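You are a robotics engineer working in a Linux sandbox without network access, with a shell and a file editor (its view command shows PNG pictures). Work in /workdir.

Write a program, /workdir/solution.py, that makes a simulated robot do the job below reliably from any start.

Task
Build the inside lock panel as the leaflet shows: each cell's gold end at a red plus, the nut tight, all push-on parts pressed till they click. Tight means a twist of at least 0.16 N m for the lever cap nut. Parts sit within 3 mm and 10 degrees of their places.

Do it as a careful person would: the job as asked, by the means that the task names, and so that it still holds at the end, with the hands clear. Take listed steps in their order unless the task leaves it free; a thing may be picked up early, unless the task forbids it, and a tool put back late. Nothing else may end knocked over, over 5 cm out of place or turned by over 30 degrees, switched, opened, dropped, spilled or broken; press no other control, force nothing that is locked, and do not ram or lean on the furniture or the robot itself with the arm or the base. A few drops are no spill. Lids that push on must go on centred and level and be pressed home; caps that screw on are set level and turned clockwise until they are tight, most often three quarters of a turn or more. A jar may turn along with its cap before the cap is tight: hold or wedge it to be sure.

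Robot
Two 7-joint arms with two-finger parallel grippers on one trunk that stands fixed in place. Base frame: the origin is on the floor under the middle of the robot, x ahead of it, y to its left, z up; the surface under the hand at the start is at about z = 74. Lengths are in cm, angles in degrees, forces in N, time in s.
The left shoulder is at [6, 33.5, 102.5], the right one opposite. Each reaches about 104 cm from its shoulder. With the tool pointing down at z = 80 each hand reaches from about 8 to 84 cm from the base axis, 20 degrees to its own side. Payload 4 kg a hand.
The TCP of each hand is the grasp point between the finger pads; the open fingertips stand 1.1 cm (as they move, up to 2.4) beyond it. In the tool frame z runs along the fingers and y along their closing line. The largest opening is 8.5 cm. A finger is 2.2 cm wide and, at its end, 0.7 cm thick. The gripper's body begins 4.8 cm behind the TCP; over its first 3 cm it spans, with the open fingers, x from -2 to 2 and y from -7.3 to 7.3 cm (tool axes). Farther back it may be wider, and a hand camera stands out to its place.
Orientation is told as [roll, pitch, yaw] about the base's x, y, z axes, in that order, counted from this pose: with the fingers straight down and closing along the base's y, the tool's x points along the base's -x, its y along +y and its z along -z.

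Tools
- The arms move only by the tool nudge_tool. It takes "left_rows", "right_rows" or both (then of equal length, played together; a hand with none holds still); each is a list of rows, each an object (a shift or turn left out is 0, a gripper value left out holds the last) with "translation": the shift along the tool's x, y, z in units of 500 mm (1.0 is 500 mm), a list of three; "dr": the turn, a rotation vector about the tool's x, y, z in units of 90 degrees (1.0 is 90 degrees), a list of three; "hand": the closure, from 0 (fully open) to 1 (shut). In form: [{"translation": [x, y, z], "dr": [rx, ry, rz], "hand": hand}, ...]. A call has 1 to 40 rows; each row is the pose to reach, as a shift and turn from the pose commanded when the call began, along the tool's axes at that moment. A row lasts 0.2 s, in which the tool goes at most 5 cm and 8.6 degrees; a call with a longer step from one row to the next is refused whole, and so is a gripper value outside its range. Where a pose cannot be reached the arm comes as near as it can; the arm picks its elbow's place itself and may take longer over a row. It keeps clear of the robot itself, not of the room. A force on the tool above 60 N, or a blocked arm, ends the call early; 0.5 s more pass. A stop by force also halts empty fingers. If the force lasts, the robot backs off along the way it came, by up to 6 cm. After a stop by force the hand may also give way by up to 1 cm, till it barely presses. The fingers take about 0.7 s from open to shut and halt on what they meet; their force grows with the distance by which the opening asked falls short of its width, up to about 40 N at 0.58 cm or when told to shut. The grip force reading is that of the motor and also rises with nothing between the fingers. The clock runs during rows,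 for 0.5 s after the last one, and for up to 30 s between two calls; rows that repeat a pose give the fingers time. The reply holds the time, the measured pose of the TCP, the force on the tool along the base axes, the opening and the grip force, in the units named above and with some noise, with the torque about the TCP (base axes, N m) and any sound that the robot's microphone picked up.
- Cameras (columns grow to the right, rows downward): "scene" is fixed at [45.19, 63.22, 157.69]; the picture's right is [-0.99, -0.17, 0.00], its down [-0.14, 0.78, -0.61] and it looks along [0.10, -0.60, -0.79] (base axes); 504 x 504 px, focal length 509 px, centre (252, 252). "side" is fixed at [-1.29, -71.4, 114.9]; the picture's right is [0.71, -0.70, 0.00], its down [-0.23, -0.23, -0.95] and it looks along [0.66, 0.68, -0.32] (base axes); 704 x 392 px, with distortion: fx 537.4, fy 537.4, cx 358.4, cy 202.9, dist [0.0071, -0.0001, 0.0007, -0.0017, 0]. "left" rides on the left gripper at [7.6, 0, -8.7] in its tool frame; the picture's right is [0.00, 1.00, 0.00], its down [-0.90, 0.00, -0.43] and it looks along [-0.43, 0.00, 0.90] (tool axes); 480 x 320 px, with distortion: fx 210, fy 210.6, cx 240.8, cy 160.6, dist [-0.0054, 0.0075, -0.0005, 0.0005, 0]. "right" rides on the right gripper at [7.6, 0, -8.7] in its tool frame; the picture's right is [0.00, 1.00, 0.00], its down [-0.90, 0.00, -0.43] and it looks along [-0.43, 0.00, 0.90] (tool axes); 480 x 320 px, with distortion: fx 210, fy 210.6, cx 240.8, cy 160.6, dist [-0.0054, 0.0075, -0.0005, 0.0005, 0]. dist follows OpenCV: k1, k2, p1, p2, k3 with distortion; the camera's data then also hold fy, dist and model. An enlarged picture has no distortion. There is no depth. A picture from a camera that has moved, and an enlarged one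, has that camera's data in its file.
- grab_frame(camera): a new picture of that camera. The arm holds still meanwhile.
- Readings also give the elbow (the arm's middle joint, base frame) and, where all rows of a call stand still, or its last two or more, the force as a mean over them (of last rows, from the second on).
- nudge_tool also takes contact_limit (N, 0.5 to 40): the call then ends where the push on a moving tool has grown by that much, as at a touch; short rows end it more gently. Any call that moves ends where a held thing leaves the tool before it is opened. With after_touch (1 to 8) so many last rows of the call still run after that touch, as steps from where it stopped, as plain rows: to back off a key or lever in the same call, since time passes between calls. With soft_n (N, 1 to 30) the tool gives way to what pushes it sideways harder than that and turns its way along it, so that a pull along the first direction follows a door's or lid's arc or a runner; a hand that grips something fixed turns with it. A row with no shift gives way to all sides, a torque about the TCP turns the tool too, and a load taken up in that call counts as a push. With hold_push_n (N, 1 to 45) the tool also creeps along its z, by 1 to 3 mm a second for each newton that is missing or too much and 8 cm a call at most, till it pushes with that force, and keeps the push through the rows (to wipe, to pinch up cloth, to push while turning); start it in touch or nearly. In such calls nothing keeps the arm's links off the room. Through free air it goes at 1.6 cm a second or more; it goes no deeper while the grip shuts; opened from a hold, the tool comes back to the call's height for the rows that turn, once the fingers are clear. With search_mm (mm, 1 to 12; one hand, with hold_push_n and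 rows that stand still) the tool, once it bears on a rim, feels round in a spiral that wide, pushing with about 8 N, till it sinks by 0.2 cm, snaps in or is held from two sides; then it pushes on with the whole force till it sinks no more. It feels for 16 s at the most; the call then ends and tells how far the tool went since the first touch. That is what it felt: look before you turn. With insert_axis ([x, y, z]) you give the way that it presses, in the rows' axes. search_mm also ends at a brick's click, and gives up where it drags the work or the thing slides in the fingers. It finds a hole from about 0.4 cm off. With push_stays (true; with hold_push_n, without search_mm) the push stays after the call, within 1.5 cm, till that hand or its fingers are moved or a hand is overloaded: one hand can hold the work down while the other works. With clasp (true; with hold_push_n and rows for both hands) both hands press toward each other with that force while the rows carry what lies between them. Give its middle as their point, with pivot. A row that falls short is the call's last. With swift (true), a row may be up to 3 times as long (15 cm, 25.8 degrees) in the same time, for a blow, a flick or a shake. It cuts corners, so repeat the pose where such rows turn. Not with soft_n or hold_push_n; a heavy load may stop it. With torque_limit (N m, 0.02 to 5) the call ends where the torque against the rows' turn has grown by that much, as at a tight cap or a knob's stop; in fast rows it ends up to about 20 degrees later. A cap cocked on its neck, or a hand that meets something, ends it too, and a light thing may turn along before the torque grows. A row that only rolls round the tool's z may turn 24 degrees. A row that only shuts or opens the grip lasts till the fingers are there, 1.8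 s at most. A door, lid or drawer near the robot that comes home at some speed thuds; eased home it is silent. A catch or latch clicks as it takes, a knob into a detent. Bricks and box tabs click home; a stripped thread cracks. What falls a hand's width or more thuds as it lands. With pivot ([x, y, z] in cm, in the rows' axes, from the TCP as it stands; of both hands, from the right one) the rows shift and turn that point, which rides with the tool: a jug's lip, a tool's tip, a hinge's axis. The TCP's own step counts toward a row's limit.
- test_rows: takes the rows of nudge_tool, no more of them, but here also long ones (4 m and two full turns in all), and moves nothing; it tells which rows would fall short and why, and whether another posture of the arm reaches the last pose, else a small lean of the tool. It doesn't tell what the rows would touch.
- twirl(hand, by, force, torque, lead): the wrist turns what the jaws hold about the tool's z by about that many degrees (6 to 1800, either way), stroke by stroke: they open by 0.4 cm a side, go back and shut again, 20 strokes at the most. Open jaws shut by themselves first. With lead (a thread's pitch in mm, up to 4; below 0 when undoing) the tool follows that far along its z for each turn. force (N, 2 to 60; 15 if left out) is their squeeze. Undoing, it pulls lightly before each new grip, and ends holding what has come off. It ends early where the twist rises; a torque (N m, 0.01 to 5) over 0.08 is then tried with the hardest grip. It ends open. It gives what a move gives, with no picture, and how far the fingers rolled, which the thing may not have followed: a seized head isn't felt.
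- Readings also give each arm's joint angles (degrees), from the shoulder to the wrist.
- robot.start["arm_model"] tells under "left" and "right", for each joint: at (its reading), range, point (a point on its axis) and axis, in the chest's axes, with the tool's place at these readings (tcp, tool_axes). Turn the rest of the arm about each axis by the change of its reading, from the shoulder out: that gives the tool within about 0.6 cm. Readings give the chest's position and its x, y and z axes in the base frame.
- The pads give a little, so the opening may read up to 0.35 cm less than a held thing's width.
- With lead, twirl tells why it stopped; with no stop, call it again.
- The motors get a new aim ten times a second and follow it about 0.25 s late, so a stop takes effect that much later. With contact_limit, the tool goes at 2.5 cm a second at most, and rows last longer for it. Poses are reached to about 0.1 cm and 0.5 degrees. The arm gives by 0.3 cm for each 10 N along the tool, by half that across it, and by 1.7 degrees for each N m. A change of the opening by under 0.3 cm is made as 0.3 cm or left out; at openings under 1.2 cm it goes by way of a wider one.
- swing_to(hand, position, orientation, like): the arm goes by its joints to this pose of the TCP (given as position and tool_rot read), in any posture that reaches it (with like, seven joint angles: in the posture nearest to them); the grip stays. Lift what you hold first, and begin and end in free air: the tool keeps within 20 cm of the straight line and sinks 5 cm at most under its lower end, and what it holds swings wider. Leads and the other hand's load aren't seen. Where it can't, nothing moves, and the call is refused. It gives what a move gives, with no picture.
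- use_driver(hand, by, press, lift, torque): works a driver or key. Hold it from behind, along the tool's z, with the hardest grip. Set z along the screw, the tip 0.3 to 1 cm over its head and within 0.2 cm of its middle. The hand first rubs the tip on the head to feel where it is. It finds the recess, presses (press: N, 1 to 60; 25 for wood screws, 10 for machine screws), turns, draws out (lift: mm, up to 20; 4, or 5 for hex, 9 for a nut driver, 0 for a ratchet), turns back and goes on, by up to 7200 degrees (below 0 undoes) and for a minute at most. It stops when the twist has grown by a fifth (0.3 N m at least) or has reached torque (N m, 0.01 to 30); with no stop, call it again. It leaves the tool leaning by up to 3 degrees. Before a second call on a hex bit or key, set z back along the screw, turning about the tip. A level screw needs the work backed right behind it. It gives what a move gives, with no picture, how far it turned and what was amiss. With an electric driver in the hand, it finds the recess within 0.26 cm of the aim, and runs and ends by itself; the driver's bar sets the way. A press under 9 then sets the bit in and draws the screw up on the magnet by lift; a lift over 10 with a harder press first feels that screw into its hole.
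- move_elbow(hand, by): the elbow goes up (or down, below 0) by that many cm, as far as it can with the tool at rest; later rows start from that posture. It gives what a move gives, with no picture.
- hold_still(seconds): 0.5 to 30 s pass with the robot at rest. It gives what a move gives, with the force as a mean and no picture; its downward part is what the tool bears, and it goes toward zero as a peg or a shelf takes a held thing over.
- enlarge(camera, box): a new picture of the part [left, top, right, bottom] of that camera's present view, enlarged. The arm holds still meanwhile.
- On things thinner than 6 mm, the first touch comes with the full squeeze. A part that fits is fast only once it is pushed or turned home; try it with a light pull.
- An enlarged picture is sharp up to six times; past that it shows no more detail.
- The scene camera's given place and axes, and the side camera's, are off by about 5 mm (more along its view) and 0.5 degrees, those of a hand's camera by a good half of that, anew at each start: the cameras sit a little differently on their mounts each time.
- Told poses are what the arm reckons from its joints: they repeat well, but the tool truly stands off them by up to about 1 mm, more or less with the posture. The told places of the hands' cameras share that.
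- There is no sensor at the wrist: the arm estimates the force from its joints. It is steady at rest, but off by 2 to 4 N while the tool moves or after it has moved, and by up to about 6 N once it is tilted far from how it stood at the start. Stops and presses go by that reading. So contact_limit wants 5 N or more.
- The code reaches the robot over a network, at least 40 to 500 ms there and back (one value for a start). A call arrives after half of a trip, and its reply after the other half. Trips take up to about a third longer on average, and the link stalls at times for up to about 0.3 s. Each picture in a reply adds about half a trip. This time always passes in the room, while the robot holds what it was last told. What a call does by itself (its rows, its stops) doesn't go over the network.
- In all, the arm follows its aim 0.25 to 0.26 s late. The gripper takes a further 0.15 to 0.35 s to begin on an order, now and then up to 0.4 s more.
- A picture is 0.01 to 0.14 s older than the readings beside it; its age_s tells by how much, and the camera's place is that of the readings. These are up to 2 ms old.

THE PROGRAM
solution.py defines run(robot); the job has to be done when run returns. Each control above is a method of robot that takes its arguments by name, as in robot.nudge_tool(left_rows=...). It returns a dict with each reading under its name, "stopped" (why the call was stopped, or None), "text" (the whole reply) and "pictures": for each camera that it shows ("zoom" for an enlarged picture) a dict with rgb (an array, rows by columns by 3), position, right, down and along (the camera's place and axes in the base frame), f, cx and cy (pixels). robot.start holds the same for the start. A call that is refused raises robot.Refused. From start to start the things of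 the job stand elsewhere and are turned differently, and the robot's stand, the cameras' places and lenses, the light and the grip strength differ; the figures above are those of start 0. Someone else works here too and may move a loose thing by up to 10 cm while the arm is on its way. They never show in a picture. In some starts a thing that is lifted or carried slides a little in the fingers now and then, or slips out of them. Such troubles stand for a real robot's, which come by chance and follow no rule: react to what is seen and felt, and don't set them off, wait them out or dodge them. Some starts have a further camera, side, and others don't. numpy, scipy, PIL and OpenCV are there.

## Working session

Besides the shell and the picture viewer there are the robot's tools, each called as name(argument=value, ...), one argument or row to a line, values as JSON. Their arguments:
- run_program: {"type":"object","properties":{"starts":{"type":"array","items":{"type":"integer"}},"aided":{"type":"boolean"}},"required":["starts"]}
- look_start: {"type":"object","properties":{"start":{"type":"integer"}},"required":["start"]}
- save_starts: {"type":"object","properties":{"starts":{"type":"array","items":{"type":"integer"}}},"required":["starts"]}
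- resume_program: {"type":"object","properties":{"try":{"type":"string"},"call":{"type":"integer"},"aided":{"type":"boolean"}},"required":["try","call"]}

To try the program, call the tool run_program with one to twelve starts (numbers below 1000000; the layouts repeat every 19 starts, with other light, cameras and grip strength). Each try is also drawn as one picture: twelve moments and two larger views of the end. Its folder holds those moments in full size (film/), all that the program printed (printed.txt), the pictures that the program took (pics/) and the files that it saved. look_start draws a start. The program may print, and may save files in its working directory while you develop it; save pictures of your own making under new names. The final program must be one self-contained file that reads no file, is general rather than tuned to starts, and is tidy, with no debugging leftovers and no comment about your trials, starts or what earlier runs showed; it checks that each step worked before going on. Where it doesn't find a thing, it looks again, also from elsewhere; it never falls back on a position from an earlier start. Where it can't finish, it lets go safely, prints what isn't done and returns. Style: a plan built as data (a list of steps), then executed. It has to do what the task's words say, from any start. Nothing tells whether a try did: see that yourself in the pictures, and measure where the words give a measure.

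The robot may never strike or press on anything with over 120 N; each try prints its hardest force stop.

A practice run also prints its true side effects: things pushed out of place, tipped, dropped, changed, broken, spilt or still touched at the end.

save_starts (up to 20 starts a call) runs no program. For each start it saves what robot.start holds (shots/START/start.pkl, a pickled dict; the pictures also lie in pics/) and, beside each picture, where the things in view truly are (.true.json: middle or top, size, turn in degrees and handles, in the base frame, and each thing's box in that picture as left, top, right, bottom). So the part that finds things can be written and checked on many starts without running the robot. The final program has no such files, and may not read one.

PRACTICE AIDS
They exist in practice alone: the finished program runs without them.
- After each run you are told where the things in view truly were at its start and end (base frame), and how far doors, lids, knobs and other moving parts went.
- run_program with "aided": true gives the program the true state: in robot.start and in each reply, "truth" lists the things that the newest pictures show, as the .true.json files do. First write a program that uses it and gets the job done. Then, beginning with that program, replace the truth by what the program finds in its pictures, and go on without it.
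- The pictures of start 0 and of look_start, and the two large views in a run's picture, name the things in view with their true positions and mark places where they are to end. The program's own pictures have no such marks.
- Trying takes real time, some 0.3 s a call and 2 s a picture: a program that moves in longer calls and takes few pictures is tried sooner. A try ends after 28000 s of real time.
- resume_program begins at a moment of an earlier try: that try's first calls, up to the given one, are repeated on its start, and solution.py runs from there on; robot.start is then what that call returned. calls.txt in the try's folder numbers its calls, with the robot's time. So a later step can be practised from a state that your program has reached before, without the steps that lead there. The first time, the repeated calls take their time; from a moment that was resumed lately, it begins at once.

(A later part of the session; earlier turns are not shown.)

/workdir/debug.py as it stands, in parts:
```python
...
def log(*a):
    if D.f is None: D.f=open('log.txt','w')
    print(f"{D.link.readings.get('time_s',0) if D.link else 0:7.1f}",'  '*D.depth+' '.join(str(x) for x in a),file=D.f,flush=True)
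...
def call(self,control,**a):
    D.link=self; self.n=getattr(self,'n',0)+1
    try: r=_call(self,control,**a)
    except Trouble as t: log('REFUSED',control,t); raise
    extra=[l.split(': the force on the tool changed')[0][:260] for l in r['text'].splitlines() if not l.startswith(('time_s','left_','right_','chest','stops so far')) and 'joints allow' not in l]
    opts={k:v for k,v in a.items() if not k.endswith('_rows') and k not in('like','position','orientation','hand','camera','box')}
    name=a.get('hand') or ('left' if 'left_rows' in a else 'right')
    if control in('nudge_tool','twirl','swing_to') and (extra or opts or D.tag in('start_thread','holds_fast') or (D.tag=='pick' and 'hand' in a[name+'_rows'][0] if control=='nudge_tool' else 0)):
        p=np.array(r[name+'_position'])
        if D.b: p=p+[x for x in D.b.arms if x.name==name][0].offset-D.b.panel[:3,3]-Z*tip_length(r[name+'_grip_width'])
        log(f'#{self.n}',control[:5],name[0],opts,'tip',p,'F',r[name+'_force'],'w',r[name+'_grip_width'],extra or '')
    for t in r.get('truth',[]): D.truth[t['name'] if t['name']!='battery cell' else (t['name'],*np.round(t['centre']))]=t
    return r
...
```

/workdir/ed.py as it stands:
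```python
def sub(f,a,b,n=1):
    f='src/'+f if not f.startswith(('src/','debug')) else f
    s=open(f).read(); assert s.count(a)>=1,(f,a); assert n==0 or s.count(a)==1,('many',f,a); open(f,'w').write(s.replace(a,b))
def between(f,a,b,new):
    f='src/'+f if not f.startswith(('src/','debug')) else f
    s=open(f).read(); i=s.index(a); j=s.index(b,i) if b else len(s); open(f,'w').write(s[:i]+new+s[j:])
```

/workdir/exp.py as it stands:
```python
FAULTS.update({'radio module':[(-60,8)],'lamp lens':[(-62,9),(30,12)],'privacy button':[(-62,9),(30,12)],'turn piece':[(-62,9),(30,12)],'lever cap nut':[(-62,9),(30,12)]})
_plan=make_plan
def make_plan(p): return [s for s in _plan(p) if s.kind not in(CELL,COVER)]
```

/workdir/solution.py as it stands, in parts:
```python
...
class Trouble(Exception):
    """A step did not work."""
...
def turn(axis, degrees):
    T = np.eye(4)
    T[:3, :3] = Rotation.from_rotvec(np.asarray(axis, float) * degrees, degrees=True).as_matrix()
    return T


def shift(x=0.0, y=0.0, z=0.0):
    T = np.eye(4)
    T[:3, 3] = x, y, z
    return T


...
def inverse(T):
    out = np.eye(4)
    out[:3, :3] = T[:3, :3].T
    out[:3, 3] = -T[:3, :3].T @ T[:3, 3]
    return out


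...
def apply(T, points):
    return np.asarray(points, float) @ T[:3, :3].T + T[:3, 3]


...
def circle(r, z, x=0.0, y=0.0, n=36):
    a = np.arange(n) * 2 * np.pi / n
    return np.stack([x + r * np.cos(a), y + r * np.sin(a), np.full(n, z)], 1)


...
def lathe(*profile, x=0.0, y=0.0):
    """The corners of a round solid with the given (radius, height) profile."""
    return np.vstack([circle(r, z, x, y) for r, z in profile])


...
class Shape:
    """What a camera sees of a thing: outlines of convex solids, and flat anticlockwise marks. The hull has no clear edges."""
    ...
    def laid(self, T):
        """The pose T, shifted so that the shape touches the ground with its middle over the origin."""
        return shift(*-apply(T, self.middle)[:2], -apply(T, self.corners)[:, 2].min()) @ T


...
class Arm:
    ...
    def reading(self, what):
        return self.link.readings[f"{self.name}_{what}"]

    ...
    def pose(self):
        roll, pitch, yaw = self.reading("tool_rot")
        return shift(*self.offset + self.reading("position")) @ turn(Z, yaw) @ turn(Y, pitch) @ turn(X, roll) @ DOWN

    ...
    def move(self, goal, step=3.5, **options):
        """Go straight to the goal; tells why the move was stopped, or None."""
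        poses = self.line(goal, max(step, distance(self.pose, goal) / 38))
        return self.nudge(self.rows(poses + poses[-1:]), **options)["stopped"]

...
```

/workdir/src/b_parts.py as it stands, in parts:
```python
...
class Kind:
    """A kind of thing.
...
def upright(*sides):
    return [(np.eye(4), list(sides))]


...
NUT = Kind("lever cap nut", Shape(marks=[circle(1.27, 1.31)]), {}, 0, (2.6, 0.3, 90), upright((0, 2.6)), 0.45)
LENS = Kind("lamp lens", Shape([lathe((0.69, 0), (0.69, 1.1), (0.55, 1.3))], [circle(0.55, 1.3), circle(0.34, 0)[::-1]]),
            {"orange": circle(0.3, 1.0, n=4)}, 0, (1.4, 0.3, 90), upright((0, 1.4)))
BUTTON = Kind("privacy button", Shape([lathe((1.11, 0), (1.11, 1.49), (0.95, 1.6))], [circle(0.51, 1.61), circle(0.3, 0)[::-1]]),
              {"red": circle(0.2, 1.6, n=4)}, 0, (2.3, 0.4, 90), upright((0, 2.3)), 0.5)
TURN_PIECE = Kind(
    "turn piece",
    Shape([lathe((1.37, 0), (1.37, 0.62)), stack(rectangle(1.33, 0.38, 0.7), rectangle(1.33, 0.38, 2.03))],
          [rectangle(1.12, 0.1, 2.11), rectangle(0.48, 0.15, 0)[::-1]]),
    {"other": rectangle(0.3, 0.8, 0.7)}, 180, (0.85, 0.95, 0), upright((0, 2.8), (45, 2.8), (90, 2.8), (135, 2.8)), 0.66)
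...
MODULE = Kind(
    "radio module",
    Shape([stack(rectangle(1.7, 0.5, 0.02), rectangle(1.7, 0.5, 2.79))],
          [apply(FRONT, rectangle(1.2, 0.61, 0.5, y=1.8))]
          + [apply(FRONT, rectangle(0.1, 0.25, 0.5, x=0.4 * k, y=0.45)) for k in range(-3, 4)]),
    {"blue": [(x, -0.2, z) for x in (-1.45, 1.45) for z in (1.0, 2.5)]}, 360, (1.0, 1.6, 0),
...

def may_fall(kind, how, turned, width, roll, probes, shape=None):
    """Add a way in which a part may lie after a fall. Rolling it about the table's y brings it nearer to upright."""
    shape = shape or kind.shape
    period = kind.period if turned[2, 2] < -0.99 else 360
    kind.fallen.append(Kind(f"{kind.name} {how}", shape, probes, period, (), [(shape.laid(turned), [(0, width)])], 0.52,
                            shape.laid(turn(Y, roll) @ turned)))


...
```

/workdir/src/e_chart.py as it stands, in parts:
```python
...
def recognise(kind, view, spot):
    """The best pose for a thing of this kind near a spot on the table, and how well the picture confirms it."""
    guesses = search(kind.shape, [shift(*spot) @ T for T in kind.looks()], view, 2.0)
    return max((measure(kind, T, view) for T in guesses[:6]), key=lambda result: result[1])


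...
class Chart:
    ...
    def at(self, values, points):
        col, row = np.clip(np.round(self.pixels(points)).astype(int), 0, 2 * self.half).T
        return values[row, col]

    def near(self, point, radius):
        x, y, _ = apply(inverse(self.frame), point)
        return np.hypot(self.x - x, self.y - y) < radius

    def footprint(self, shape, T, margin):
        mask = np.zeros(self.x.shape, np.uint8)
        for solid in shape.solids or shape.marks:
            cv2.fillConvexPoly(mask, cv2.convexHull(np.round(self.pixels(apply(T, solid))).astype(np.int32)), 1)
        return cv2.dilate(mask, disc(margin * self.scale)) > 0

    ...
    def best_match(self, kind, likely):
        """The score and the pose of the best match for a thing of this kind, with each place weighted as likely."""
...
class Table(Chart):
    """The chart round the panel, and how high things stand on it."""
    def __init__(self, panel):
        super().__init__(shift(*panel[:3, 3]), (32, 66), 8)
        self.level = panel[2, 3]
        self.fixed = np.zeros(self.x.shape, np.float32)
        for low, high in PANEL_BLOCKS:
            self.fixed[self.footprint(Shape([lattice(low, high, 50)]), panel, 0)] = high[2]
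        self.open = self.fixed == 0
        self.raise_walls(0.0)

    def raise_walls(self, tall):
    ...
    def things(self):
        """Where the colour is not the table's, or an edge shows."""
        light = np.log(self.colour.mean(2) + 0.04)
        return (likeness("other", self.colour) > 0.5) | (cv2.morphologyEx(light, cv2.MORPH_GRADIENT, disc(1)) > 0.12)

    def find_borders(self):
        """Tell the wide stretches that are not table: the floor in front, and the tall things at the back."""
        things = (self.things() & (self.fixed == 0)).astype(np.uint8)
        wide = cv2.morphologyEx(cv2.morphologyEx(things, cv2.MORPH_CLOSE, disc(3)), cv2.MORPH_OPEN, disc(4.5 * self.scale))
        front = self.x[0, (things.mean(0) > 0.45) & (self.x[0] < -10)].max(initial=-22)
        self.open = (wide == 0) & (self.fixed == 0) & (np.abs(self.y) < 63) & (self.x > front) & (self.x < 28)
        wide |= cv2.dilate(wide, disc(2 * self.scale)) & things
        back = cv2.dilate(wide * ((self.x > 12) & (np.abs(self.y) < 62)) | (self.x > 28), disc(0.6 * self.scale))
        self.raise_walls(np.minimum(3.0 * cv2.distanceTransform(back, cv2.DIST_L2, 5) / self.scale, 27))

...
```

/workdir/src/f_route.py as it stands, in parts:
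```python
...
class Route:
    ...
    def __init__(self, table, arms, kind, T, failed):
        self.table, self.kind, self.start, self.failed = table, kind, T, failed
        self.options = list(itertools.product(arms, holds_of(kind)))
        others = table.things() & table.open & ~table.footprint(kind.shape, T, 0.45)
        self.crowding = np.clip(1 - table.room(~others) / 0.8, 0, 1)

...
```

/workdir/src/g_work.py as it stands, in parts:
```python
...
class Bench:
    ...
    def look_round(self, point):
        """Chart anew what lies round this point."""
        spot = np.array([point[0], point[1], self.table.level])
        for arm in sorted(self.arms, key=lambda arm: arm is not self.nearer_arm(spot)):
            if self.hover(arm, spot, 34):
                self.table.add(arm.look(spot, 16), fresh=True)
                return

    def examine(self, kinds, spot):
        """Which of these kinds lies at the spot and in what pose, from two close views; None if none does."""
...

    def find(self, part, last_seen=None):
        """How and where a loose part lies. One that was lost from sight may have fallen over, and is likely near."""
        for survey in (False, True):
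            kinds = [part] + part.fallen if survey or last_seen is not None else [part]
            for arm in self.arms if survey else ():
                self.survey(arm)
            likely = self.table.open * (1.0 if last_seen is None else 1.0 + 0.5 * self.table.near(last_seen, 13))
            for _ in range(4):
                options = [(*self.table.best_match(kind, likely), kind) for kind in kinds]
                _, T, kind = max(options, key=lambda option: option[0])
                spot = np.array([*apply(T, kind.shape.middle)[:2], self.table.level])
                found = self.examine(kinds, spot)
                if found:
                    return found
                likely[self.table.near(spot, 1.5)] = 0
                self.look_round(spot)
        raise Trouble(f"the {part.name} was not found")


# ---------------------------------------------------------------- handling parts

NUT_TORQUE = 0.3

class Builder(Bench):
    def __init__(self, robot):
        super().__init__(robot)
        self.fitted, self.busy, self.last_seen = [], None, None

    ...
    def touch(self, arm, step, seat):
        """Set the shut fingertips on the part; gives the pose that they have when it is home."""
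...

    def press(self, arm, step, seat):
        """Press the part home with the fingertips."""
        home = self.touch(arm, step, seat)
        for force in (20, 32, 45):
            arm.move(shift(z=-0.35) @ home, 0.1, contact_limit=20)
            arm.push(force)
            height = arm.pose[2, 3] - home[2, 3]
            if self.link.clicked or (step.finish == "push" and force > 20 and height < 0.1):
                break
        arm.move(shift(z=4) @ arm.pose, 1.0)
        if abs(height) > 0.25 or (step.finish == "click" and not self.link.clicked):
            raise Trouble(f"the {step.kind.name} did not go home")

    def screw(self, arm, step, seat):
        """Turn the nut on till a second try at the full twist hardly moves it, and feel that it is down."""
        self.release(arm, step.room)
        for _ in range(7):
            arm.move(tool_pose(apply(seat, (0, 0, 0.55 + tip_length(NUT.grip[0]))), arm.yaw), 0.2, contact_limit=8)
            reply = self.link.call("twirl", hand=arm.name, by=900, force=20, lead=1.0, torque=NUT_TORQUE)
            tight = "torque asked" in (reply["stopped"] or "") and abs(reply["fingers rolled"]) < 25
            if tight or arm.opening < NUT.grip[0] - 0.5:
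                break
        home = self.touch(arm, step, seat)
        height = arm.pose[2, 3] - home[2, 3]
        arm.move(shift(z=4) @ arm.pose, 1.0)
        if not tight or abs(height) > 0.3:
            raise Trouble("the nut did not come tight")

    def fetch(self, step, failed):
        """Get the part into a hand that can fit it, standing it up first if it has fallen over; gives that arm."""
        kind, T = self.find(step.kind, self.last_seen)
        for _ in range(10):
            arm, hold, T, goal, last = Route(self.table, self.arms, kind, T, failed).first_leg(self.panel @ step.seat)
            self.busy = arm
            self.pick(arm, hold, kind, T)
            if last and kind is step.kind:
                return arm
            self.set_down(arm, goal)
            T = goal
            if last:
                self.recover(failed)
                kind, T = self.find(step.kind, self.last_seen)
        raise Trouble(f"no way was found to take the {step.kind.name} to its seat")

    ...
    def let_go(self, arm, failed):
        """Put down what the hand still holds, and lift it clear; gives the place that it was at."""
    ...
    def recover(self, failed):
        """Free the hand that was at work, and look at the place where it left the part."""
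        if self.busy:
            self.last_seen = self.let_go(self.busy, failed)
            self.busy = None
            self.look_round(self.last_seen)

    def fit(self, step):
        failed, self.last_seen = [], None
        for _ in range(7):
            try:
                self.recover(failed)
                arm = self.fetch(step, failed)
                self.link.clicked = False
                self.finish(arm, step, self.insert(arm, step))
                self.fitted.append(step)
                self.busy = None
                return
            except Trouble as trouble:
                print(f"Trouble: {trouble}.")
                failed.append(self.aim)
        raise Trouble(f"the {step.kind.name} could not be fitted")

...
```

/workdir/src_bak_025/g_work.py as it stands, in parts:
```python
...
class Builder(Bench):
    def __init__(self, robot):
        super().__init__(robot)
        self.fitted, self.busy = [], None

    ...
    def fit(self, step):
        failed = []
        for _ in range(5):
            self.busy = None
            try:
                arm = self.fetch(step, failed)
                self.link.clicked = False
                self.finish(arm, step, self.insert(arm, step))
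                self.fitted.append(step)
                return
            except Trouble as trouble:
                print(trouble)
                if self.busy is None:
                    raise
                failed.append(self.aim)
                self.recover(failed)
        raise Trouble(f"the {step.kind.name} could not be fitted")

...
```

```bash
cd /workdir && f() { awk -v a=$2 -v b=$3 '$1>=a && $1<=b' runs/028_start$1/log.txt | grep -E "INJECT|TRUTH|recogn|triang|route|confirm|TROUBLE|picked|stopped" | grep -v "pick TROUBLE" | cut -c1-150; }; f 14 150 290 | head -32; echo; f 18 100 400 | head -50
```

```text
  172.3   route right w 1.0 fits True tilt 0 cost 0.0 to [-0.   -5.8   1.33  0.    0.    0.  ] last True cpu 0.0
  182.0       confirm #88 [0.07 0.06 0.  ] 0.92
  187.7       confirm #93 [0.02 0.01 0.  ] 0.97
  190.8   picked w 0.99
  202.6   INJECT DROP radio module -60 8
  205.4   TRUTH [-12.45  28.28   1.71] tilt 90
  226.2       recognise radio module #112 [ -12.1    29.1     0.48  -29.32 -110.56  110.64] 0.25
  226.2       recognise radio module on a long edge #112 [-12.13  28.28  -0.04  -0.02   0.05 150.  ] 0.45
  226.2       recognise radio module on a short edge #112 [-11.14  27.6    1.68 -24.35 -87.61 -24.29] 0.86
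  228.6       triangulate [-11.14  27.65   1.68 -23.22 -87.83 -23.16] 0.84
  228.6   route left w 2.8 fits False tilt 35 cost 4.49 to [ 11.94  34.87   0.98  69.23 -69.34 -69.29] last True cpu 1.0
  236.6       confirm #117 [0.01 0.04 0.  ] 0.0
  236.6     confirm TROUBLE the radio module on a short edge is not where it was seen
  245.9       recognise radio module #123 [ -11.88   29.66    0.48  -27.16 -112.06  112.14] 0.21
  245.9       recognise radio module on a long edge #123 [-12.65  28.38  -0.04  -0.02   0.05 150.01] 0.46
  245.9       recognise radio module on a short edge #123 [-13.57  29.07   1.68 110.2  -29.78 110.23] 0.91
  248.3       triangulate [-11.15  27.64   1.68 -23.09 -87.85 -23.03] 0.69
  248.3   route left w 2.8 fits False tilt 35 cost 5.35 to [ 11.81  34.99   0.98  69.23 -69.34 -69.29] last True cpu 1.1
  255.2       confirm #128 [0.02 0.09 0.  ] 0.0
  255.2     confirm TROUBLE the radio module on a short edge is not where it was seen
  264.7       recognise radio module #134 [-14.07  28.24   0.48 -52.03  91.09 -91.16] 0.17
  264.7       recognise radio module on a long edge #134 [-12.17  28.1   -0.04  -0.02   0.05 150.86] 0.49
  264.7       recognise radio module on a short edge #134 [-13.57  29.06   1.68 110.15 -29.86 110.18] 0.86
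  267.1       triangulate [-13.57  29.04   1.68 110.51 -29.35 110.54] 0.76
  267.1   route left w 2.8 fits False tilt 35 cost 3.55 to [ 11.81  34.99   0.98  69.23 -69.34 -69.29] last True cpu 1.0
  277.5       confirm #139 [-0.03 -0.08  0.  ] 0.0
  277.5     confirm TROUBLE the radio module on a short edge is not where it was seen
  287.6       recognise radio module #145 [ -11.98   29.27    0.48  -30.36 -109.82  109.9 ] 0.26
  287.6       recognise radio module on a long edge #145 [-12.04  28.27  -0.04  -0.02   0.05 149.4 ] 0.44
  287.6       recognise radio module on a short edge #145 [-11.12  27.62   1.68 -23.09 -87.85 -23.03] 0.66
  289.9       triangulate [-11.09  27.67   1.68 -22.19 -88.02 -22.13] 0.63
  289.9   route right w 2.8 fits False tilt 0 cost 2.72 to [ 12.83 -21.39   1.72 127.23  -0.01 127.24] last False cpu 1.1

  127.8       recognise radio module #61 [-16.57 -19.63   0.51 -51.76  91.38 -91.41] 0.91
  129.7       triangulate [-16.57 -19.62   0.51 -51.73  91.4  -91.43] 0.9
  129.7   route left w 2.8 fits False tilt 0 cost 0.17 to [  7.32  26.4    0.49 -87.76  23.54 -23.55] last False cpu 4.0
  144.8       confirm #67 [-0.03 -0.04  0.  ] 0.98
  150.5       confirm #72 [-0.05  0.02  0.  ] 0.98
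  153.7   picked w 2.81
  156.7     #77 swing l {} tip [-12.37 -18.34  11.62] F [1.5, -0.1, 0.3] w 0.0 ['heard: thud', 'stopped (left hand): the held thing left the tool; the
  156.7   set_down TROUBLE the left hand was stopped on its way: stopped (left hand): the held thing left the tool; the commanded pose is now the meas
  174.0       recognise radio module #85 [-14.42 -18.15   0.51 -49.06  94.1  -94.14] 0.96
  174.0       recognise radio module on a long edge #85 [-12.6  -18.14  -0.01  -0.01   0.02 144.76] 0.51
  174.0       recognise radio module on a short edge #85 [-13.91 -17.19   1.71 112.66 -26.27 112.68] 0.63
  176.4       triangulate [-14.42 -18.15   0.51 -49.07  94.09 -94.12] 0.93
  176.4       triangulate [-11.5  -18.89   1.71 -28.89 -86.61 -28.86] 0.0
  176.4   route left w 3.4 fits False tilt 0 cost 0.07 to [  13.75   -4.1     0.5    -0.05 -127.24  127.28] last False cpu 3.9
  194.0       confirm #91 [ 0.01 -0.05  0.  ] 0.83
  199.8       confirm #96 [-0.02  0.03  0.  ] 0.89
  202.9   picked w 3.4
  220.3   route right w 3.4 fits False tilt 55 cost 2.67 to [13.75 -5.51  0.   -0.02 -0.   -0.04] last False cpu 3.7
  234.9       confirm #114 [ 0.06 -0.01  0.  ] 0.92
  240.4       confirm #119 [0.   0.02 0.  ] 0.82
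  244.0   picked w 3.4
  271.4   route right w 1.0 fits True tilt 0 cost 0.05 to [ 0.   -5.8   1.33  0.    0.    0.  ] last True cpu 0.0
  278.4       confirm #137 [ 0.07 -0.02  0.  ] 0.91
  283.9       confirm #142 [0.08 0.   0.  ] 0.92
  287.1   picked w 1.0
  299.4   #148 nudge r {'contact_limit': 12} tip [-13.47  12.82   7.9 ] F [0.3, -2.4, 1.5] w 0.0 ['heard: thud', 'stopped in row 4 (right hand): the h
  319.2       recognise radio module #156 [-14.13  13.85   0.49 -69.01  69.71 -69.74] 0.28
  319.2       recognise radio module on a long edge #156 [-13.4   13.48  -0.03  -0.02   0.01  90.02] 0.52
  319.2       recognise radio module on a short edge #156 [-13.31  12.29   1.7  -68.26 -69.96 -68.24] 0.81
  321.6       triangulate [-13.32  12.29   1.7  -68.44 -69.84 -68.42] 0.76
  321.6   route right w 2.8 fits False tilt 0 cost 4.66 to [  4.86 -26.22   1.71  69.24 -69.29  69.26] last False cpu 1.0
  334.2       confirm #162 [-0.06  0.07  0.  ] 0.96
  339.9       confirm #167 [0.   0.02 0.  ] 0.0
  339.9     confirm TROUBLE the radio module on a short edge is not where it was seen
  357.6       recognise radio module #175 [-14.13  14.     0.49 -69.14  69.52 -69.54] 0.31
  357.6       recognise radio module on a long edge #175 [-13.47  13.52  -0.03  -0.01  -0.02 -92.48] 0.55
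  357.6       recognise radio module on a short edge #175 [-13.29  12.3    1.7  -68.02 -70.11 -67.99] 0.87
  360.0       triangulate [-13.34  13.34   0.62  -0.01  -0.02 -89.42] 0.52
  360.0       triangulate [-13.32  12.3    1.7  -68.59 -69.75 -68.57] 0.0
  360.0   route right w 3.4 fits False tilt 0 cost 3.95 to [   4.86  -27.63   -0.01   -0.     -0.03 -150.04] last False cpu 1.0
  376.3       confirm #181 [-0.02  0.03  0.  ] 0.5
  382.0       confirm #186 [0.03 0.69 0.  ] 0.67
```

```bash
cd /workdir && f() { awk -v a=$2 -v b=$3 '$1>=a && $1<=b' runs/028_start$1/log.txt | grep -E "INJECT|TRUTH|recogn|triang|route|confirm|TROUBLE|picked|stopped|DONE" | grep -v -E "pick TROUBLE| 0.0$| 0.[1-4][0-9]?$" | sed -E 's/ cpu.*//; s/ +/ /g' | cut -c1-130; }; grep -E "DONE|INJECT|TRUTH" runs/028_start0/log.txt | sed -E 's/ +/ /g' | tr '\n' ';'; echo; f 0 $(grep "INJECT DROP priv" runs/028_start0/log.txt | head -1 | awk '{print $1}') 1900 | head -70; grep -n "60 N" runs/028_start0/log.txt | cut -c1-250
```

```text
 252.2 INJECT DROP radio module -60 8; 255.1 TRUTH [-15.4 -6.4 1.79] tilt 90; 442.1 DONE radio module; 494.9 DONE large trim ring; 550.5 DONE medium trim ring; 646.6 DONE small trim ring; 719.4 INJECT DROP lamp lens -62 9; 722.5 TRUTH [-6.5 5.7 0.79] tilt 90; 846.1 INJECT DROP lamp lens 30 12; 849.3 TRUTH [-6.4 2.1 0.79] tilt 93; 1056.6 DONE lamp lens; 1088.6 INJECT DROP privacy button -62 9; 1091.6 TRUTH [-13.5 1. 0.89] tilt 180; 1708.4 INJECT DROP privacy button 30 12; 1711.4 TRUTH [-13.9 -4. 0.89] tilt 180;
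 1088.6 INJECT DROP privacy button -62 9
 1091.6 TRUTH [-13.5 1. 0.89] tilt 180
 1124.5 recognise privacy button on its side #566 [-12.04 12.38 1.11 79.79 -61.82 79.81] 0.54
 1124.5 recognise privacy button upside down #566 [-11.81 11.83 1.61 -0.02 179.99 -0.01] 0.58
 1126.5 triangulate [-11.86 12.46 1.11 74.36 -65.85 74.38] 0.51
 1131.7 confirm #571 [ 0.32 -0.56 0. ] 0.55
 1140.6 picked w 2.53
 1159.5 #587 nudge l {'contact_limit': 6} tip [10.77 -7.08 1.3 ] F [-0.9, -0.6, 0.6] w 2.53 ['stopped in row 7 (left hand)']
 1182.2 recognise privacy button on its side #596 [ 11.51 -6.97 1.11 -126.45 -1.82 -126.46] 0.76
 1184.3 triangulate [ 11.52 -7.16 1.11 -126.44 -1.84 -126.45] 0.74
 1184.3 route right w 2.3 fits False tilt 15 cost 4.33 to [-12. -7.68 1.11 -69.27 -69.3 -69.27] last False
 1191.4 confirm #601 [-0.14 -0.05 0. ] 0.59
 1197.4 confirm #606 [-0.13 0.07 0. ] 0.53
 1200.6 picked w 2.48
 1225.9 confirm #624 [ 0.04 -0.24 0. ] 0.58
 1231.8 confirm TROUBLE the privacy button on its side is not where it was seen
 1246.9 recognise privacy button upside down #636 [-13.6 0.99 1.61 -0.02 179.99 -0.01] 0.52
 1259.3 recognise privacy button on its side #641 [ -9.24 -15.27 1.11 112.2 -26.98 112.22] 0.51
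 1264.0 recognise privacy button upside down #645 [-12.02 -7.14 1.61 -0.02 179.99 -0.01] 0.55
 1325.7 recognise privacy button on its side #685 [ -9.48 -16.52 1.11 -87.07 -55.77 -87.07] 0.54
 1332.1 recognise privacy button on its side #691 [-10.88 -6.76 1.11 -0.01 -90.01 0.01] 0.5
 1340.7 find TROUBLE the privacy button was not found
 1343.4 recognise privacy button on its side #699 [-11.93 -15.41 1.11 -90.72 -52.4 -90.73] 0.51
 1368.0 recognise privacy button on its side #709 [ -8.87 -15.06 1.11 53.08 -78.18 53.1 ] 0.5
 1416.6 recognise privacy button upside down #742 [-13.62 1.04 1.61 -0.02 179.99 -0.01] 0.5
 1432.9 recognise privacy button on its side #751 [-12.16 -6.46 1.11 72.89 -66.88 72.91] 0.65
 1442.3 find TROUBLE the privacy button was not found
 1444.9 recognise privacy button on its side #761 [ -9.26 -15.3 1.11 113.52 -25.01 113.54] 0.52
 1518.4 recognise privacy button upside down #806 [-13.6 1. 1.61 -0.02 179.99 -0.01] 0.55
 1520.3 triangulate [-13.61 0.99 1.61 179.99 0.02 0.01] 0.52
 1520.3 route left w 2.3 fits False tilt 35 cost 1.93 to [ 11.22 -6. 1.46 -142.79 -0.02 -109.59] last True
 1529.7 confirm #811 [0.03 0.13 0. ] 0.73
 1535.4 confirm #816 [0.01 0.12 0. ] 0.85
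 1538.4 picked w 2.23
 1580.6 recognise privacy button on its side #836 [ 10.92 -5.99 1.11 126.96 -0.66 126.98] 0.93
 1582.6 triangulate [ 10.92 -5.97 1.11 126.77 -1.09 126.79] 0.79
 1582.6 route right w 2.3 fits False tilt 15 cost 0.41 to [-12.81 8.72 1.11 -23.51 -87.76 -23.5 ] last False
 1590.1 confirm #841 [-0.01 -0.01 0. ] 0.92
 1596.0 confirm #846 [0.02 0.03 0. ] 0.7
 1599.2 picked w 2.21
 1639.6 confirm #864 [0.1 0.05 0. ] 0.88
 1645.5 confirm #869 [ 0. -0.02 0. ] 0.83
 1648.5 picked w 2.21
 1678.2 recognise privacy button #888 [-17.03 -13.26 -0. -0.01 -0.01 0.01] 0.58
 1680.1 triangulate [-17.03 -13.26 -0. -0.01 -0.01 0.01] 0.58
 1694.6 confirm #894 [ 0.03 -0.05 0. ] 0.72
 1698.2 confirm #897 [-0.04 0.01 0. ] 0.81
 1701.2 picked w 2.28
 1708.4 INJECT DROP privacy button 30 12
 1711.4 TRUTH [-13.9 -4. 0.89] tilt 180
 1753.9 recognise privacy button on its side #927 [ -8.83 -15.09 1.11 51.3 -78.99 51.32] 0.56
 1814.3 recognise privacy button on its side #964 [ -5.19 24.18 1.11 12.52 -89.37 12.53] 0.6
 1833.1 find TROUBLE the privacy button was not found
 1836.3 recognise privacy button on its side #979 [-14.19 -4.73 1.11 -77.45 -63.63 -77.45] 0.51
 1842.1 recognise privacy button on its side #983 [ -1.58 -31.87 1.11 8.2 -89.73 8.21] 0.53
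 1853.6 recognise privacy button on its side #993 [-11.14 -7.43 1.11 1.43 -90. 1.45] 0.5
 1853.6 recognise privacy button upside down #993 [-11.87 -7.16 1.61 -0.02 179.99 -0.01] 0.62
 1855.5 triangulate [-11.79 -7.08 1.61 -0.02 179.99 -0.01] 0.54
 1855.5 route right w 2.3 fits False tilt 35 cost 4.12 to [-14.18 14.39 1.45 125.61 -33.64 96.4 ] last True
 1864.7 confirm TROUBLE the privacy button upside down is not where it was seen
 1864.7 fit TROUBLE the privacy button could not be fitted
110:  440.4     #217 nudge r {'hold_push_n': 32} tip [ 0.14 -5.83  4.16] F [2.5, 0.4, 2.5] w 0.0 ['heard: snap', 'stopped in row 6 (right hand): the force on the tool passed its limit at 60 N (the readings are from after the stop); the commanded pose
```

```bash
cd /workdir && python3 - <<'E'
from ed import *
between('b_parts.py','def may_fall(',None,'''def may_fall(kind, how, turned, width, roll, colour, shape=None):
    """Add a way in which a part may lie after a fall. Rolling it about the table's y brings it nearer to upright."""
    shape = shape or kind.shape
    rest = shape.laid(turned)
    top = apply(inverse(rest), circle(0.45, 0.88 * apply(rest, shape.corners)[:, 2].max(), n=8))
    period = kind.period if turned[2, 2] < -0.99 else 360
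    kind.fallen.append(Kind(f"{kind.name} {how}", shape, {colour: top} if colour else {}, period, (), [(rest, [(0, width)])],
                            0.46, shape.laid(turn(Y, roll) @ turned)))


ON_SIDE, ON_TOP = turn(Y, -90), turn(Y, 180)
NUT_SOLIDS = [lathe((1.31, 0.36), (1.31, 1.33), (0.6, 1.41)), lathe((0.92, 0), (0.92, 0.4))]
NUT_UNDERSIDE = [circle(r, z)[::-1] for r, z in ((0.33, 0), (0.92, 0), (1.27, 0.36))]
may_fall(LENS, "on its side", ON_SIDE, 1.4, 75, "orange")
may_fall(LENS, "upside down", ON_TOP, 1.4, 75, "orange")
may_fall(BUTTON, "on its side", ON_SIDE, 2.25, 75, "other")
may_fall(BUTTON, "upside down", ON_TOP, 2.25, 75, "other")
may_fall(NUT, "on its side", ON_SIDE, 2.6, 75, None, Shape(NUT_SOLIDS, NUT_UNDERSIDE[:1]))
may_fall(NUT, "upside down", ON_TOP, 2.6, 90, None, Shape(marks=NUT_UNDERSIDE, hull=NUT_SOLIDS))
may_fall(TURN_PIECE, "on its side", turn(Y, -122) @ turn(Z, 90), 2.8, 90, "other")
may_fall(TURN_PIECE, "on its end", ON_SIDE, 2.75, 75, "other")
may_fall(MODULE, "on a long edge", turn(Z, 90), 3.4, 90, "blue", Shape(MODULE.shape.solids))
may_fall(MODULE, "on a short edge", turn(X, 90) @ turn(Z, 90), 2.8, 90, "blue", Shape(MODULE.shape.solids))
''')
sub('e_chart.py','''        self.open = self.fixed == 0
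''','''        self.open = self.fixed == 0
        self.others = self.things()
''')
sub('e_chart.py','''    def find_borders(self):''','''    def news(self):
        """How much shows round each place that is not one of the other things known to lie there."""
        return cv2.blur((self.things() & self.open & ~self.others).astype(np.float32), (self.scale + 3,) * 2)

    def find_borders(self):''')
between('g_work.py','    def find(self, part','\n\n# ---------------------------------------------------------------- handling parts','''    def find(self, part):
        """How and where a loose part lies. Where it has newly turned up, it may have fallen over."""
        table = self.table
        for survey in (False, True):
            for arm in self.arms if survey else ():
                self.survey(arm)
            untried = table.open.copy()
            for _ in range(4):
                news = table.news()
                matches = [(*table.best_match(part, untried * (0.6 + news)), part)]
                if news.max() > 0.5:
                    matches += [(*table.best_match(kind, untried * 1.6 * news), kind) for kind in part.fallen]
                _, T, kind = max(matches, key=lambda match: match[0])
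                spot = np.array([*apply(T, kind.shape.middle)[:2], table.level])
                found = self.examine([part] + part.fallen if table.at(news, spot) > 0.5 else [part], spot)
                if found:
                    table.others &= ~table.footprint(found[0].shape, found[1], 1.0)
                    return found
                untried &= ~table.near(spot, 1.5)
                self.look_round(spot)
        raise Trouble(f"the {part.name} was not found")
''')
sub('g_work.py','self.find(step.kind, self.last_seen)','self.find(step.kind)',0)
sub('g_work.py','self.fitted, self.busy, self.last_seen = [], None, None','self.fitted, self.busy = [], None')
sub('g_work.py','''            self.last_seen = self.let_go(self.busy, failed)
            self.busy = None
            self.look_round(self.last_seen)''','''            place = self.let_go(self.busy, failed)
            self.busy = None
            self.look_round(place)''')
sub('g_work.py','''        failed, self.last_seen = [], None
''','''        failed = []
        self.table.others = self.table.things()
''')
between('g_work.py','    def press(self','    def screw(self','''    def press(self, arm, step, seat):
        """Press the part home with the fingertips, harder step by step."""
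        home = self.touch(arm, step, seat)
        for _ in range(20):
            arm.move(shift(z=-0.17) @ arm.pose, 0.1)
            force, height = arm.reading("force")[2], arm.pose[2, 3] - home[2, 3]
            if force > (18 if self.link.clicked else 28 if step.finish == "push" and height < 0.1 else 49):
                break
        arm.move(shift(z=5) @ arm.pose, 1.0)
        if abs(height) > 0.25 or (step.finish == "click" and not self.link.clicked):
            raise Trouble(f"the {step.kind.name} did not go home")

''')
sub('f_route.py','''        others = table.things() & table.open & ~table.footprint(kind.shape, T, 0.45)
''','''        top = apply(T, kind.shape.corners)[:, 2].max() - table.level
        others = table.things() & table.open & ~table.footprint(kind.shape, T, max(0.55, 0.3 * top))
''')
sub('debug.py',"D.tag in('start_thread','holds_fast')","D.tag in('press','holds_fast')")
s=open('exp.py').read()
s=s.replace("'radio module':[(-60,8)]","'radio module':[(-60,8)]")
open('exp.py','w').write(s)
E
cat debug.py exp.py > tmp_dbg.py; sh mk.sh tmp_dbg.py;  ./py -c "import solution" 2>&1 | tail -3; sed -n '/def at(self/,/^$/p' src/e_chart.py; ./py -c "
from solution import *
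t=Table(shift(54,0,74)); print(t.at(t.news(),np.array([50.,3,74])))"
```

```text
    def at(self, values, points):
        col, row = np.clip(np.round(self.pixels(points)).astype(int), 0, 2 * self.half).T
        return values[row, col]

0.0
```

run_program(
  starts=[0,7,14,18],
  aided=true,
)

```text
start 0: the program ran to its end; ended at 3209 s after 1635 calls; force stops 0; side effects: none; picture: runs/029_start0/film.png
truly, at the start (base frame, cm): large trim ring middle [56.0, -0.9, 74.4], turned 81.0 degrees; medium trim ring middle [49.5, 18.9, 74.4], turned 29.0 degrees; small trim ring middle [74.5, 3.6, 74.4], turned -90.0 degrees; paddle lever middle [72.3, 30.4, 75.2], turned 141.0 degrees; battery cell middle [53.7, -15.4, 74.7], turned -114.0 degrees; battery cell middle [45.1, -24.8, 74.7], turned 12.0 degrees; battery cell middle [45.8, -33.1, 74.7], turned -165.0 degrees; battery cell middle [61.5, -31.8, 74.7], turned 9.0 degrees; lever cap nut middle [52.3, 11.9, 74.7], turned 144.0 degrees; turn piece middle [58.3, 24.2, 75.0], turned -163.0 degrees; privacy button middle [61.2, 37.1, 74.8], turned 13.0 degrees; lamp lens middle [60.5, -23.4, 74.6], turned 117.0 degrees; radio module middle [77.2, -15.5, 74.5], turned 127.0 degrees; cell bay cover middle [68.0, -33.7, 74.6], turned 93.0 degrees; cell rest middle [52.5, -32.0, 74.5], turned -90.0 degrees; inside panel shell middle [64.0, 0.0, 78.1], turned -90.0 degrees
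truly, at the end (base frame, cm): large trim ring middle [64.1, 1.3, 77.9], turned 1.0 degrees; medium trim ring middle [64.1, 6.9, 77.9], turned 29.0 degrees; small trim ring middle [64.1, 11.7, 77.9], turned 164.0 degrees; paddle lever middle [59.7, 1.3, 79.5], turned -91.0 degrees; battery cell middle [53.7, -15.4, 74.7], turned -114.0 degrees; battery cell middle [45.1, -24.8, 74.7], turned 12.0 degrees; battery cell middle [45.8, -33.1, 74.7], turned -165.0 degrees; battery cell middle [61.5, -31.8, 74.7], turned 9.0 degrees; lever cap nut middle [64.0, 1.3, 81.4], turned 54.0 degrees; turn piece middle [64.1, 6.9, 79.4], turned 90.0 degrees; privacy button middle [64.1, 11.7, 79.1], turned 10.0 degrees; lamp lens middle [64.1, 15.2, 78.2], turned -103.0 degrees; radio module middle [64.0, -5.7, 76.7], turned -90.0 degrees; cell bay cover middle [68.0, -33.7, 74.6], turned 93.0 degrees; cell rest middle [52.5, -32.0, 74.5], turned -90.0 degrees
Trouble: injected drop.
Trouble: injected drop.
Trouble: injected drop.
Trouble: injected drop.
Trouble: the privacy button on its side is not where it was seen.
Trouble: injected drop.
Trouble: injected drop.
Trouble: injected drop.
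Trouble: injected drop.
Trouble: injected drop.
Trouble: no way was found to take the lever cap nut to its seat.
Trouble: the lever cap nut does not go onto its seat.

start 7: the program ran to its end; ended at 2550 s after 1271 calls; force stops 0; side effects: none; picture: runs/029_start7/film.png
truly, at the start (base frame, cm): large trim ring middle [38.8, 43.7, 74.4], turned -112.0 degrees; medium trim ring middle [50.9, 31.3, 74.4], turned 170.0 degrees; small trim ring middle [69.2, 17.9, 74.4], turned -61.0 degrees; paddle lever middle [57.2, 43.6, 75.2], turned 118.0 degrees; battery cell middle [39.2, -14.4, 74.7], turned -129.0 degrees; battery cell middle [36.5, -30.5, 75.0], turned 109.0 degrees; battery cell middle [34.6, -39.8, 74.7], turned -152.0 degrees; battery cell middle [42.8, -43.3, 75.1], turned 166.0 degrees; lever cap nut middle [56.2, 24.2, 74.7], turned -16.0 degrees; turn piece middle [66.6, 34.7, 75.0], turned -81.0 degrees; privacy button middle [38.3, 4.9, 74.8], turned -134.0 degrees; lamp lens middle [43.7, 3.4, 74.6], turned 170.0 degrees; radio module middle [69.6, -4.6, 74.5], turned 175.0 degrees; cell bay cover middle [66.7, -27.3, 74.6], turned -147.0 degrees; inside panel shell middle [54.0, 0.0, 78.1], turned -90.0 degrees; cell rest middle [42.5, -32.8, 74.5], turned -89.0 degrees
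truly, at the end (base frame, cm): 
Trouble: injected drop.
Trouble: injected drop.
Trouble: injected drop.
Trouble: the privacy button was not found.
Trouble: injected drop.
Trouble: the privacy button was not found.
Trouble: the fingers did not close on the privacy button on its side.
Trouble: injected drop.
Trouble: injected drop.
Trouble: injected drop.
Trouble: the turn piece was not found.
Trouble: the turn piece was not found.
Trouble: the turn piece was not found.
Trouble: the turn piece was not found.
Trouble: the turn piece was not found.
Stopped, as the turn piece could not be fitted. Not fitted: turn piece, paddle lever, lever cap nut.

start 14: the program ran to its end; ended at 681 s after 379 calls; force stops 0; side effects: none; picture: runs/029_start14/film.png
truly, at the start (base frame, cm): large trim ring middle [41.1, -6.3, 74.4], turned 119.0 degrees; medium trim ring middle [47.5, 31.5, 74.4], turned -116.0 degrees; small trim ring middle [54.1, 15.3, 74.4], turned 75.0 degrees; paddle lever middle [63.2, 9.2, 75.2], turned -166.0 degrees; battery cell middle [41.5, -19.6, 74.7], turned 30.0 degrees; battery cell middle [37.7, -32.9, 75.3], turned -81.0 degrees; battery cell middle [39.9, -42.1, 75.3], turned -90.0 degrees; battery cell middle [50.9, -55.1, 74.7], turned -129.0 degrees; lever cap nut middle [53.7, 21.2, 74.7], turned 81.0 degrees; turn piece middle [41.1, 6.2, 75.0], turned -112.0 degrees; privacy button middle [66.8, -12.8, 74.8], turned -97.0 degrees; lamp lens middle [64.4, -4.8, 74.6], turned 86.0 degrees; radio module middle [66.5, -21.1, 74.5], turned 78.0 degrees; cell bay cover middle [52.4, -43.5, 74.6], turned 167.0 degrees; inside panel shell middle [54.0, -10.0, 78.1], turned -90.0 degrees; cell rest middle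 [39.9, -39.8, 74.5], turned -90.0 degrees
truly, at the end (base frame, cm): large trim ring middle [54.1, -8.8, 77.9], turned 39.0 degrees; medium trim ring middle [54.1, -3.2, 77.9], turned 124.0 degrees; small trim ring middle [54.1, 1.6, 77.9], turned -26.0 degrees; paddle lever middle [63.2, 9.2, 75.2], turned -166.0 degrees; battery cell middle [41.5, -19.6, 74.7], turned 30.0 degrees; battery cell middle [37.7, -32.9, 75.3], turned -81.0 degrees; battery cell middle [39.9, -42.1, 75.3], turned -90.0 degrees; battery cell middle [50.9, -55.1, 74.7], turned -129.0 degrees; lever cap nut middle [53.7, 21.2, 74.7], turned 81.0 degrees; turn piece middle [41.1, 6.2, 75.0], turned -112.0 degrees; privacy button middle [66.8, -12.8, 74.8], turned -97.0 degrees; lamp lens middle [46.7, -5.3, 74.7], turned 59.0 degrees; radio module middle [54.1, -15.8, 76.7], turned 91.0 degrees; cell bay cover middle [52.4, -43.5, 74.6], turned 167.0 degrees; cell rest middle [39.9, -39.8, 74.5], turned -90.0 degrees
Trouble: injected drop.
Trouble: the fingers did not get round the radio module on a short edge.
Trouble: injected drop.
Trouble: no hand can take the lamp lens on its side where it lies.
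Trouble: no hand can take the lamp lens on its side where it lies.
Trouble: no hand can take the lamp lens on its side where it lies.
Trouble: no hand can take the lamp lens on its side where it lies.
Trouble: no hand can take the lamp lens on its side where it lies.
Trouble: no hand can take the lamp lens on its side where it lies.
Stopped, as the lamp lens could not be fitted. Not fitted: lamp lens, privacy button, turn piece, paddle lever, lever cap nut.

start 18: the program ran to its end; ended at 1369 s after 714 calls; force stops 0; side effects: none; picture: runs/029_start18/film.png
truly, at the start (base frame, cm): large trim ring middle [41.2, 32.0, 74.4], turned -65.0 degrees; medium trim ring middle [29.6, 38.3, 74.4], turned -155.0 degrees; small trim ring middle [46.2, 38.5, 74.4], turned -82.0 degrees; paddle lever middle [56.4, 8.8, 75.2], turned 142.0 degrees; battery cell middle [35.0, -22.1, 74.7], turned 128.0 degrees; battery cell middle [37.1, -33.8, 75.3], turned -85.0 degrees; battery cell middle [27.6, -32.0, 74.7], turned -2.0 degrees; battery cell middle [27.1, -40.1, 74.7], turned 51.0 degrees; lever cap nut middle [33.6, 23.0, 74.7], turned -115.0 degrees; turn piece middle [32.3, 3.7, 75.0], turned 168.0 degrees; privacy button middle [61.8, 18.7, 74.8], turned 151.0 degrees; lamp lens middle [27.6, -7.3, 74.6], turned -27.0 degrees; radio module middle [28.6, -20.4, 74.5], turned 149.0 degrees; cell bay cover middle [53.6, -39.4, 74.6], turned 45.0 degrees; inside panel shell middle [44.0, 0.0, 78.1], turned -90.0 degrees; cell rest middle [37.3, -36.1, 74.5], turned -85.0 degrees
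truly, at the end (base frame, cm): large trim ring middle [44.0, 1.2, 77.9], turned 155.0 degrees; medium trim ring middle [44.0, 6.8, 77.9], turned -174.0 degrees; small trim ring middle [44.0, 11.7, 77.9], turned 158.0 degrees; paddle lever middle [56.4, 8.8, 75.2], turned 142.0 degrees; battery cell middle [35.0, -22.1, 74.7], turned 128.0 degrees; battery cell middle [37.1, -33.8, 75.3], turned -85.0 degrees; battery cell middle [27.6, -32.0, 74.7], turned -2.0 degrees; battery cell middle [27.1, -40.1, 74.7], turned 51.0 degrees; lever cap nut middle [33.6, 23.0, 74.7], turned -115.0 degrees; turn piece middle [32.3, 3.7, 75.0], turned 168.0 degrees; privacy button middle [61.8, 18.7, 74.8], turned 151.0 degrees; lamp lens middle [26.7, 1.8, 74.7], turned -42.0 degrees; radio module middle [44.0, -5.8, 76.7], turned 89.0 degrees; cell bay cover middle [53.6, -39.4, 74.6], turned 45.0 degrees; cell rest middle [37.3, -36.1, 74.5], turned -85.0 degrees
Trouble: injected drop.
Trouble: the left hand was stopped on its way: stopped (left hand): the held thing left the tool; the commanded pose is now the measured one.
Trouble: the lamp lens is not where it was seen.
Trouble: the lamp lens is not where it was seen.
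Trouble: the lamp lens is not where it was seen.
Trouble: the lamp lens is not where it was seen.
Trouble: injected drop.
Trouble: injected drop.
Trouble: the lamp lens was not found.
Stopped, as the lamp lens could not be fitted. Not fitted: lamp lens, privacy button, turn piece, paddle lever, lever cap nut.
```

```bash
cd /workdir && cat > lg.sh <<'E'
#!/bin/sh
# lg.sh run from to : compact log
awk -v a=$2 -v b=$3 '$1>=a && $1<=b' runs/$1/log.txt | grep -E "${4:-INJECT|TRUTH|recogn|triang|route|TROUBLE|picked|stopped|DONE}" | grep -v -E "(pick|set_down|insert) TROUBLE|recognise.* 0.0$|recognise.* 0.[1-3][0-9]?$" | sed -E 's/ cpu.*//; s/ +/ /g; s/privacy |lamp |lever cap |radio //; s/ fits (True|False)//; s/\[ ?(-?[0-9.]+) (-?[0-9.]+) (-?[0-9.]+) [^]]*\]/[\1 \2 \3]/; s/recognise/rec/; s/triangulate/tri/' | cut -c1-110
E
chmod +x lg.sh; for s in 0 7 14 18; do grep -E "DONE|INJECT|TRUTH" runs/029_start$s/log.txt | sed -E 's/ +/ /g; s/INJECT DROP//; s/TRUTH//; s/privacy |lamp |lever cap |radio //' | grep -v ring | tr '\n' ';'; echo; echo; done; ./lg.sh 029_start0 $(grep "INJECT DROP lever" runs/029_start0/log.txt | tail -1 | awk '{print $1}') 3000 "recogn|triang|TROUBLE" | head -48
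```

```text
 253.4  module -60 8; 256.8  [-15.49 -6.4 1.75] tilt 90; 488.9 DONE module; 728.1  lens -62 9; 731.2  [-18.59 1.3 0.75] tilt 180; 893.2  lens 30 12; 896.2  [-11.59 -8.1 0.75] tilt 180; 1110.0 DONE lens; 1142.1  button -62 9; 1145.3  [-13.39 0.4 0.85] tilt 180; 1378.8  button 30 12; 1382.0  [-7.39 0.2 0.85] tilt 180; 1586.5 DONE button; 1612.0  turn piece -62 9; 1615.0  [-14.99 2.8 0.95] tilt 122; 1701.9  turn piece 30 12; 1705.2  [-8.69 -7.5 1.05] tilt 0; 1829.2 DONE turn piece; 1881.3 DONE paddle lever; 1907.0  nut -62 9; 1910.1  [-12.79 0.8 1.35] tilt 90; 2011.9  nut 30 12; 2014.9  [-9.19 -6.7 0.75] tilt 180; 3203.1 DONE nut;

 289.1  module -60 8; 292.5  [-13.19 -6.24 1.76] tilt 90; 570.4 DONE module; 763.0  lens -62 9; 766.6  [-11.89 -9.34 0.76] tilt 90; 920.0  lens 30 12; 923.3  [-7.59 -2.34 0.76] tilt 180; 1148.6 DONE lens; 1293.9  button -62 9; 1297.3  [-14.29 -3.14 0.86] tilt 180; 1638.0  button 30 12; 1641.4  [-12.49 -0.34 0.86] tilt 0; 1721.4 DONE button; 1768.1  turn piece -62 9; 1771.5  [-14.09 8.06 1.46] tilt 90; 1887.9  turn piece 30 12;

 201.2  module -60 8; 204.0  [-12.36 28.29 1.71] tilt 90; 449.2 DONE module; 623.6  lens -62 9; 626.6  [-7.36 4.59 0.71] tilt 90;

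 263.2  module -60 8; 265.9  [-13.53 14.41 1.62] tilt 90; 517.0 DONE module; 892.4  lens -62 9; 895.6  [-9.03 -2.79 0.62] tilt 180; 1138.3  lens 30 12; 1141.3  [-15.33 -2.59 0.62] tilt 180;

 2036.6 rec nut #1130 [-9.3 -6.69 -0.] 1.0
 2036.6 rec nut on its side #1130 [-8.74 -5.71 1.31] 0.43
 2036.6 rec nut upside down #1130 [-9.32 -6.73 1.41] 0.76
 2038.6 tri [-9.31 -6.67 -0.] 1.0
 2038.6 tri [-9.32 -6.74 1.41] 0.7
 2105.2 rec nut on its side #1162 [-9.21 1.99 1.31] 0.49
 2107.2 tri [-10.72 1.92 1.31] 0.18
 2129.8 rec nut #1177 [-16.81 -11. -0.] 0.48
 2129.8 rec nut on its side #1177 [-16.46 -10.51 1.31] 0.71
 2129.8 rec nut upside down #1177 [-16.79 -11.19 1.41] 0.44
 2131.8 tri [-16.87 -11.11 -0.] 0.46
 2131.8 tri [-16.45 -10.5 1.31] 0.67
 2191.3 rec nut #1207 [12.52 6.53 0.] 0.83
 2191.3 rec nut on its side #1207 [11.67 5.97 1.31] 0.44
 2191.3 rec nut upside down #1207 [12.53 6.66 1.41] 0.5
 2194.1 tri [12.5 6.55 0.] 0.49
 2194.1 tri [12.51 6.54 1.41] 0.48
 2303.6 rec nut on its side #1259 [-9.03 2.12 1.31] 0.44
 2326.1 rec nut #1272 [-14.69 -3.59 -0.] 0.43
 2326.1 rec nut on its side #1272 [-14.97 -2.8 1.31] 0.69
 2326.1 rec nut upside down #1272 [-14.74 -3.69 1.41] 0.58
 2328.1 tri [-15.28 -4.66 1.31] 0.46
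 2328.1 tri [-15.03 -3.82 1.41] 0.45
 2390.6 rec nut #1302 [-13.82 18.86 0.] 1.0
 2390.6 rec nut on its side #1302 [-14.63 18.26 1.31] 0.54
 2390.6 rec nut upside down #1302 [-13.78 18.88 1.41] 0.84
 2392.5 tri [-13.83 18.88 0.] 1.0
 2392.5 tri [-13.06 19.46 1.31] 0.42
 2392.5 tri [-13.79 18.9 1.41] 0.72
 2443.3 rec nut #1331 [-1.31 36.07 0.] 0.43
 2443.3 rec nut on its side #1331 [-1.25 35.44 1.31] 0.65
 2445.4 tri [-1.25 35.45 1.31] 0.67
 2488.4 rec nut #1359 [-11.99 34.6 0.] 1.0
 2488.4 rec nut on its side #1359 [-11.02 35.08 1.31] 0.48
 2488.4 rec nut upside down #1359 [-12.03 34.6 1.41] 0.77
 2490.4 tri [-11.98 34.64 0.] 1.0
 2490.4 tri [-12.82 34.38 1.31] 0.35
 2490.4 tri [-12.03 34.6 1.41] 0.75
 2538.4 rec nut #1388 [-1.11 33.24 0.] 0.44
 2538.4 rec nut on its side #1388 [-1.13 32.61 1.31] 0.53
 2538.4 rec nut upside down #1388 [-1.09 33.32 1.41] 0.45
 2540.4 tri [-1.1 32.62 1.31] 0.49
 2584.9 rec nut #1417 [-11.43 35.23 0.] 1.0
 2584.9 rec nut on its side #1417 [-12.21 34.82 1.31] 0.47
 2584.9 rec nut upside down #1417 [-11.47 35.23 1.41] 0.69
 2586.9 tri [-11.44 35.26 0.] 0.98
 2586.9 tri [-12.24 34.91 1.31] 0.39
 2586.9 tri [-11.48 35.22 1.41] 0.72
```

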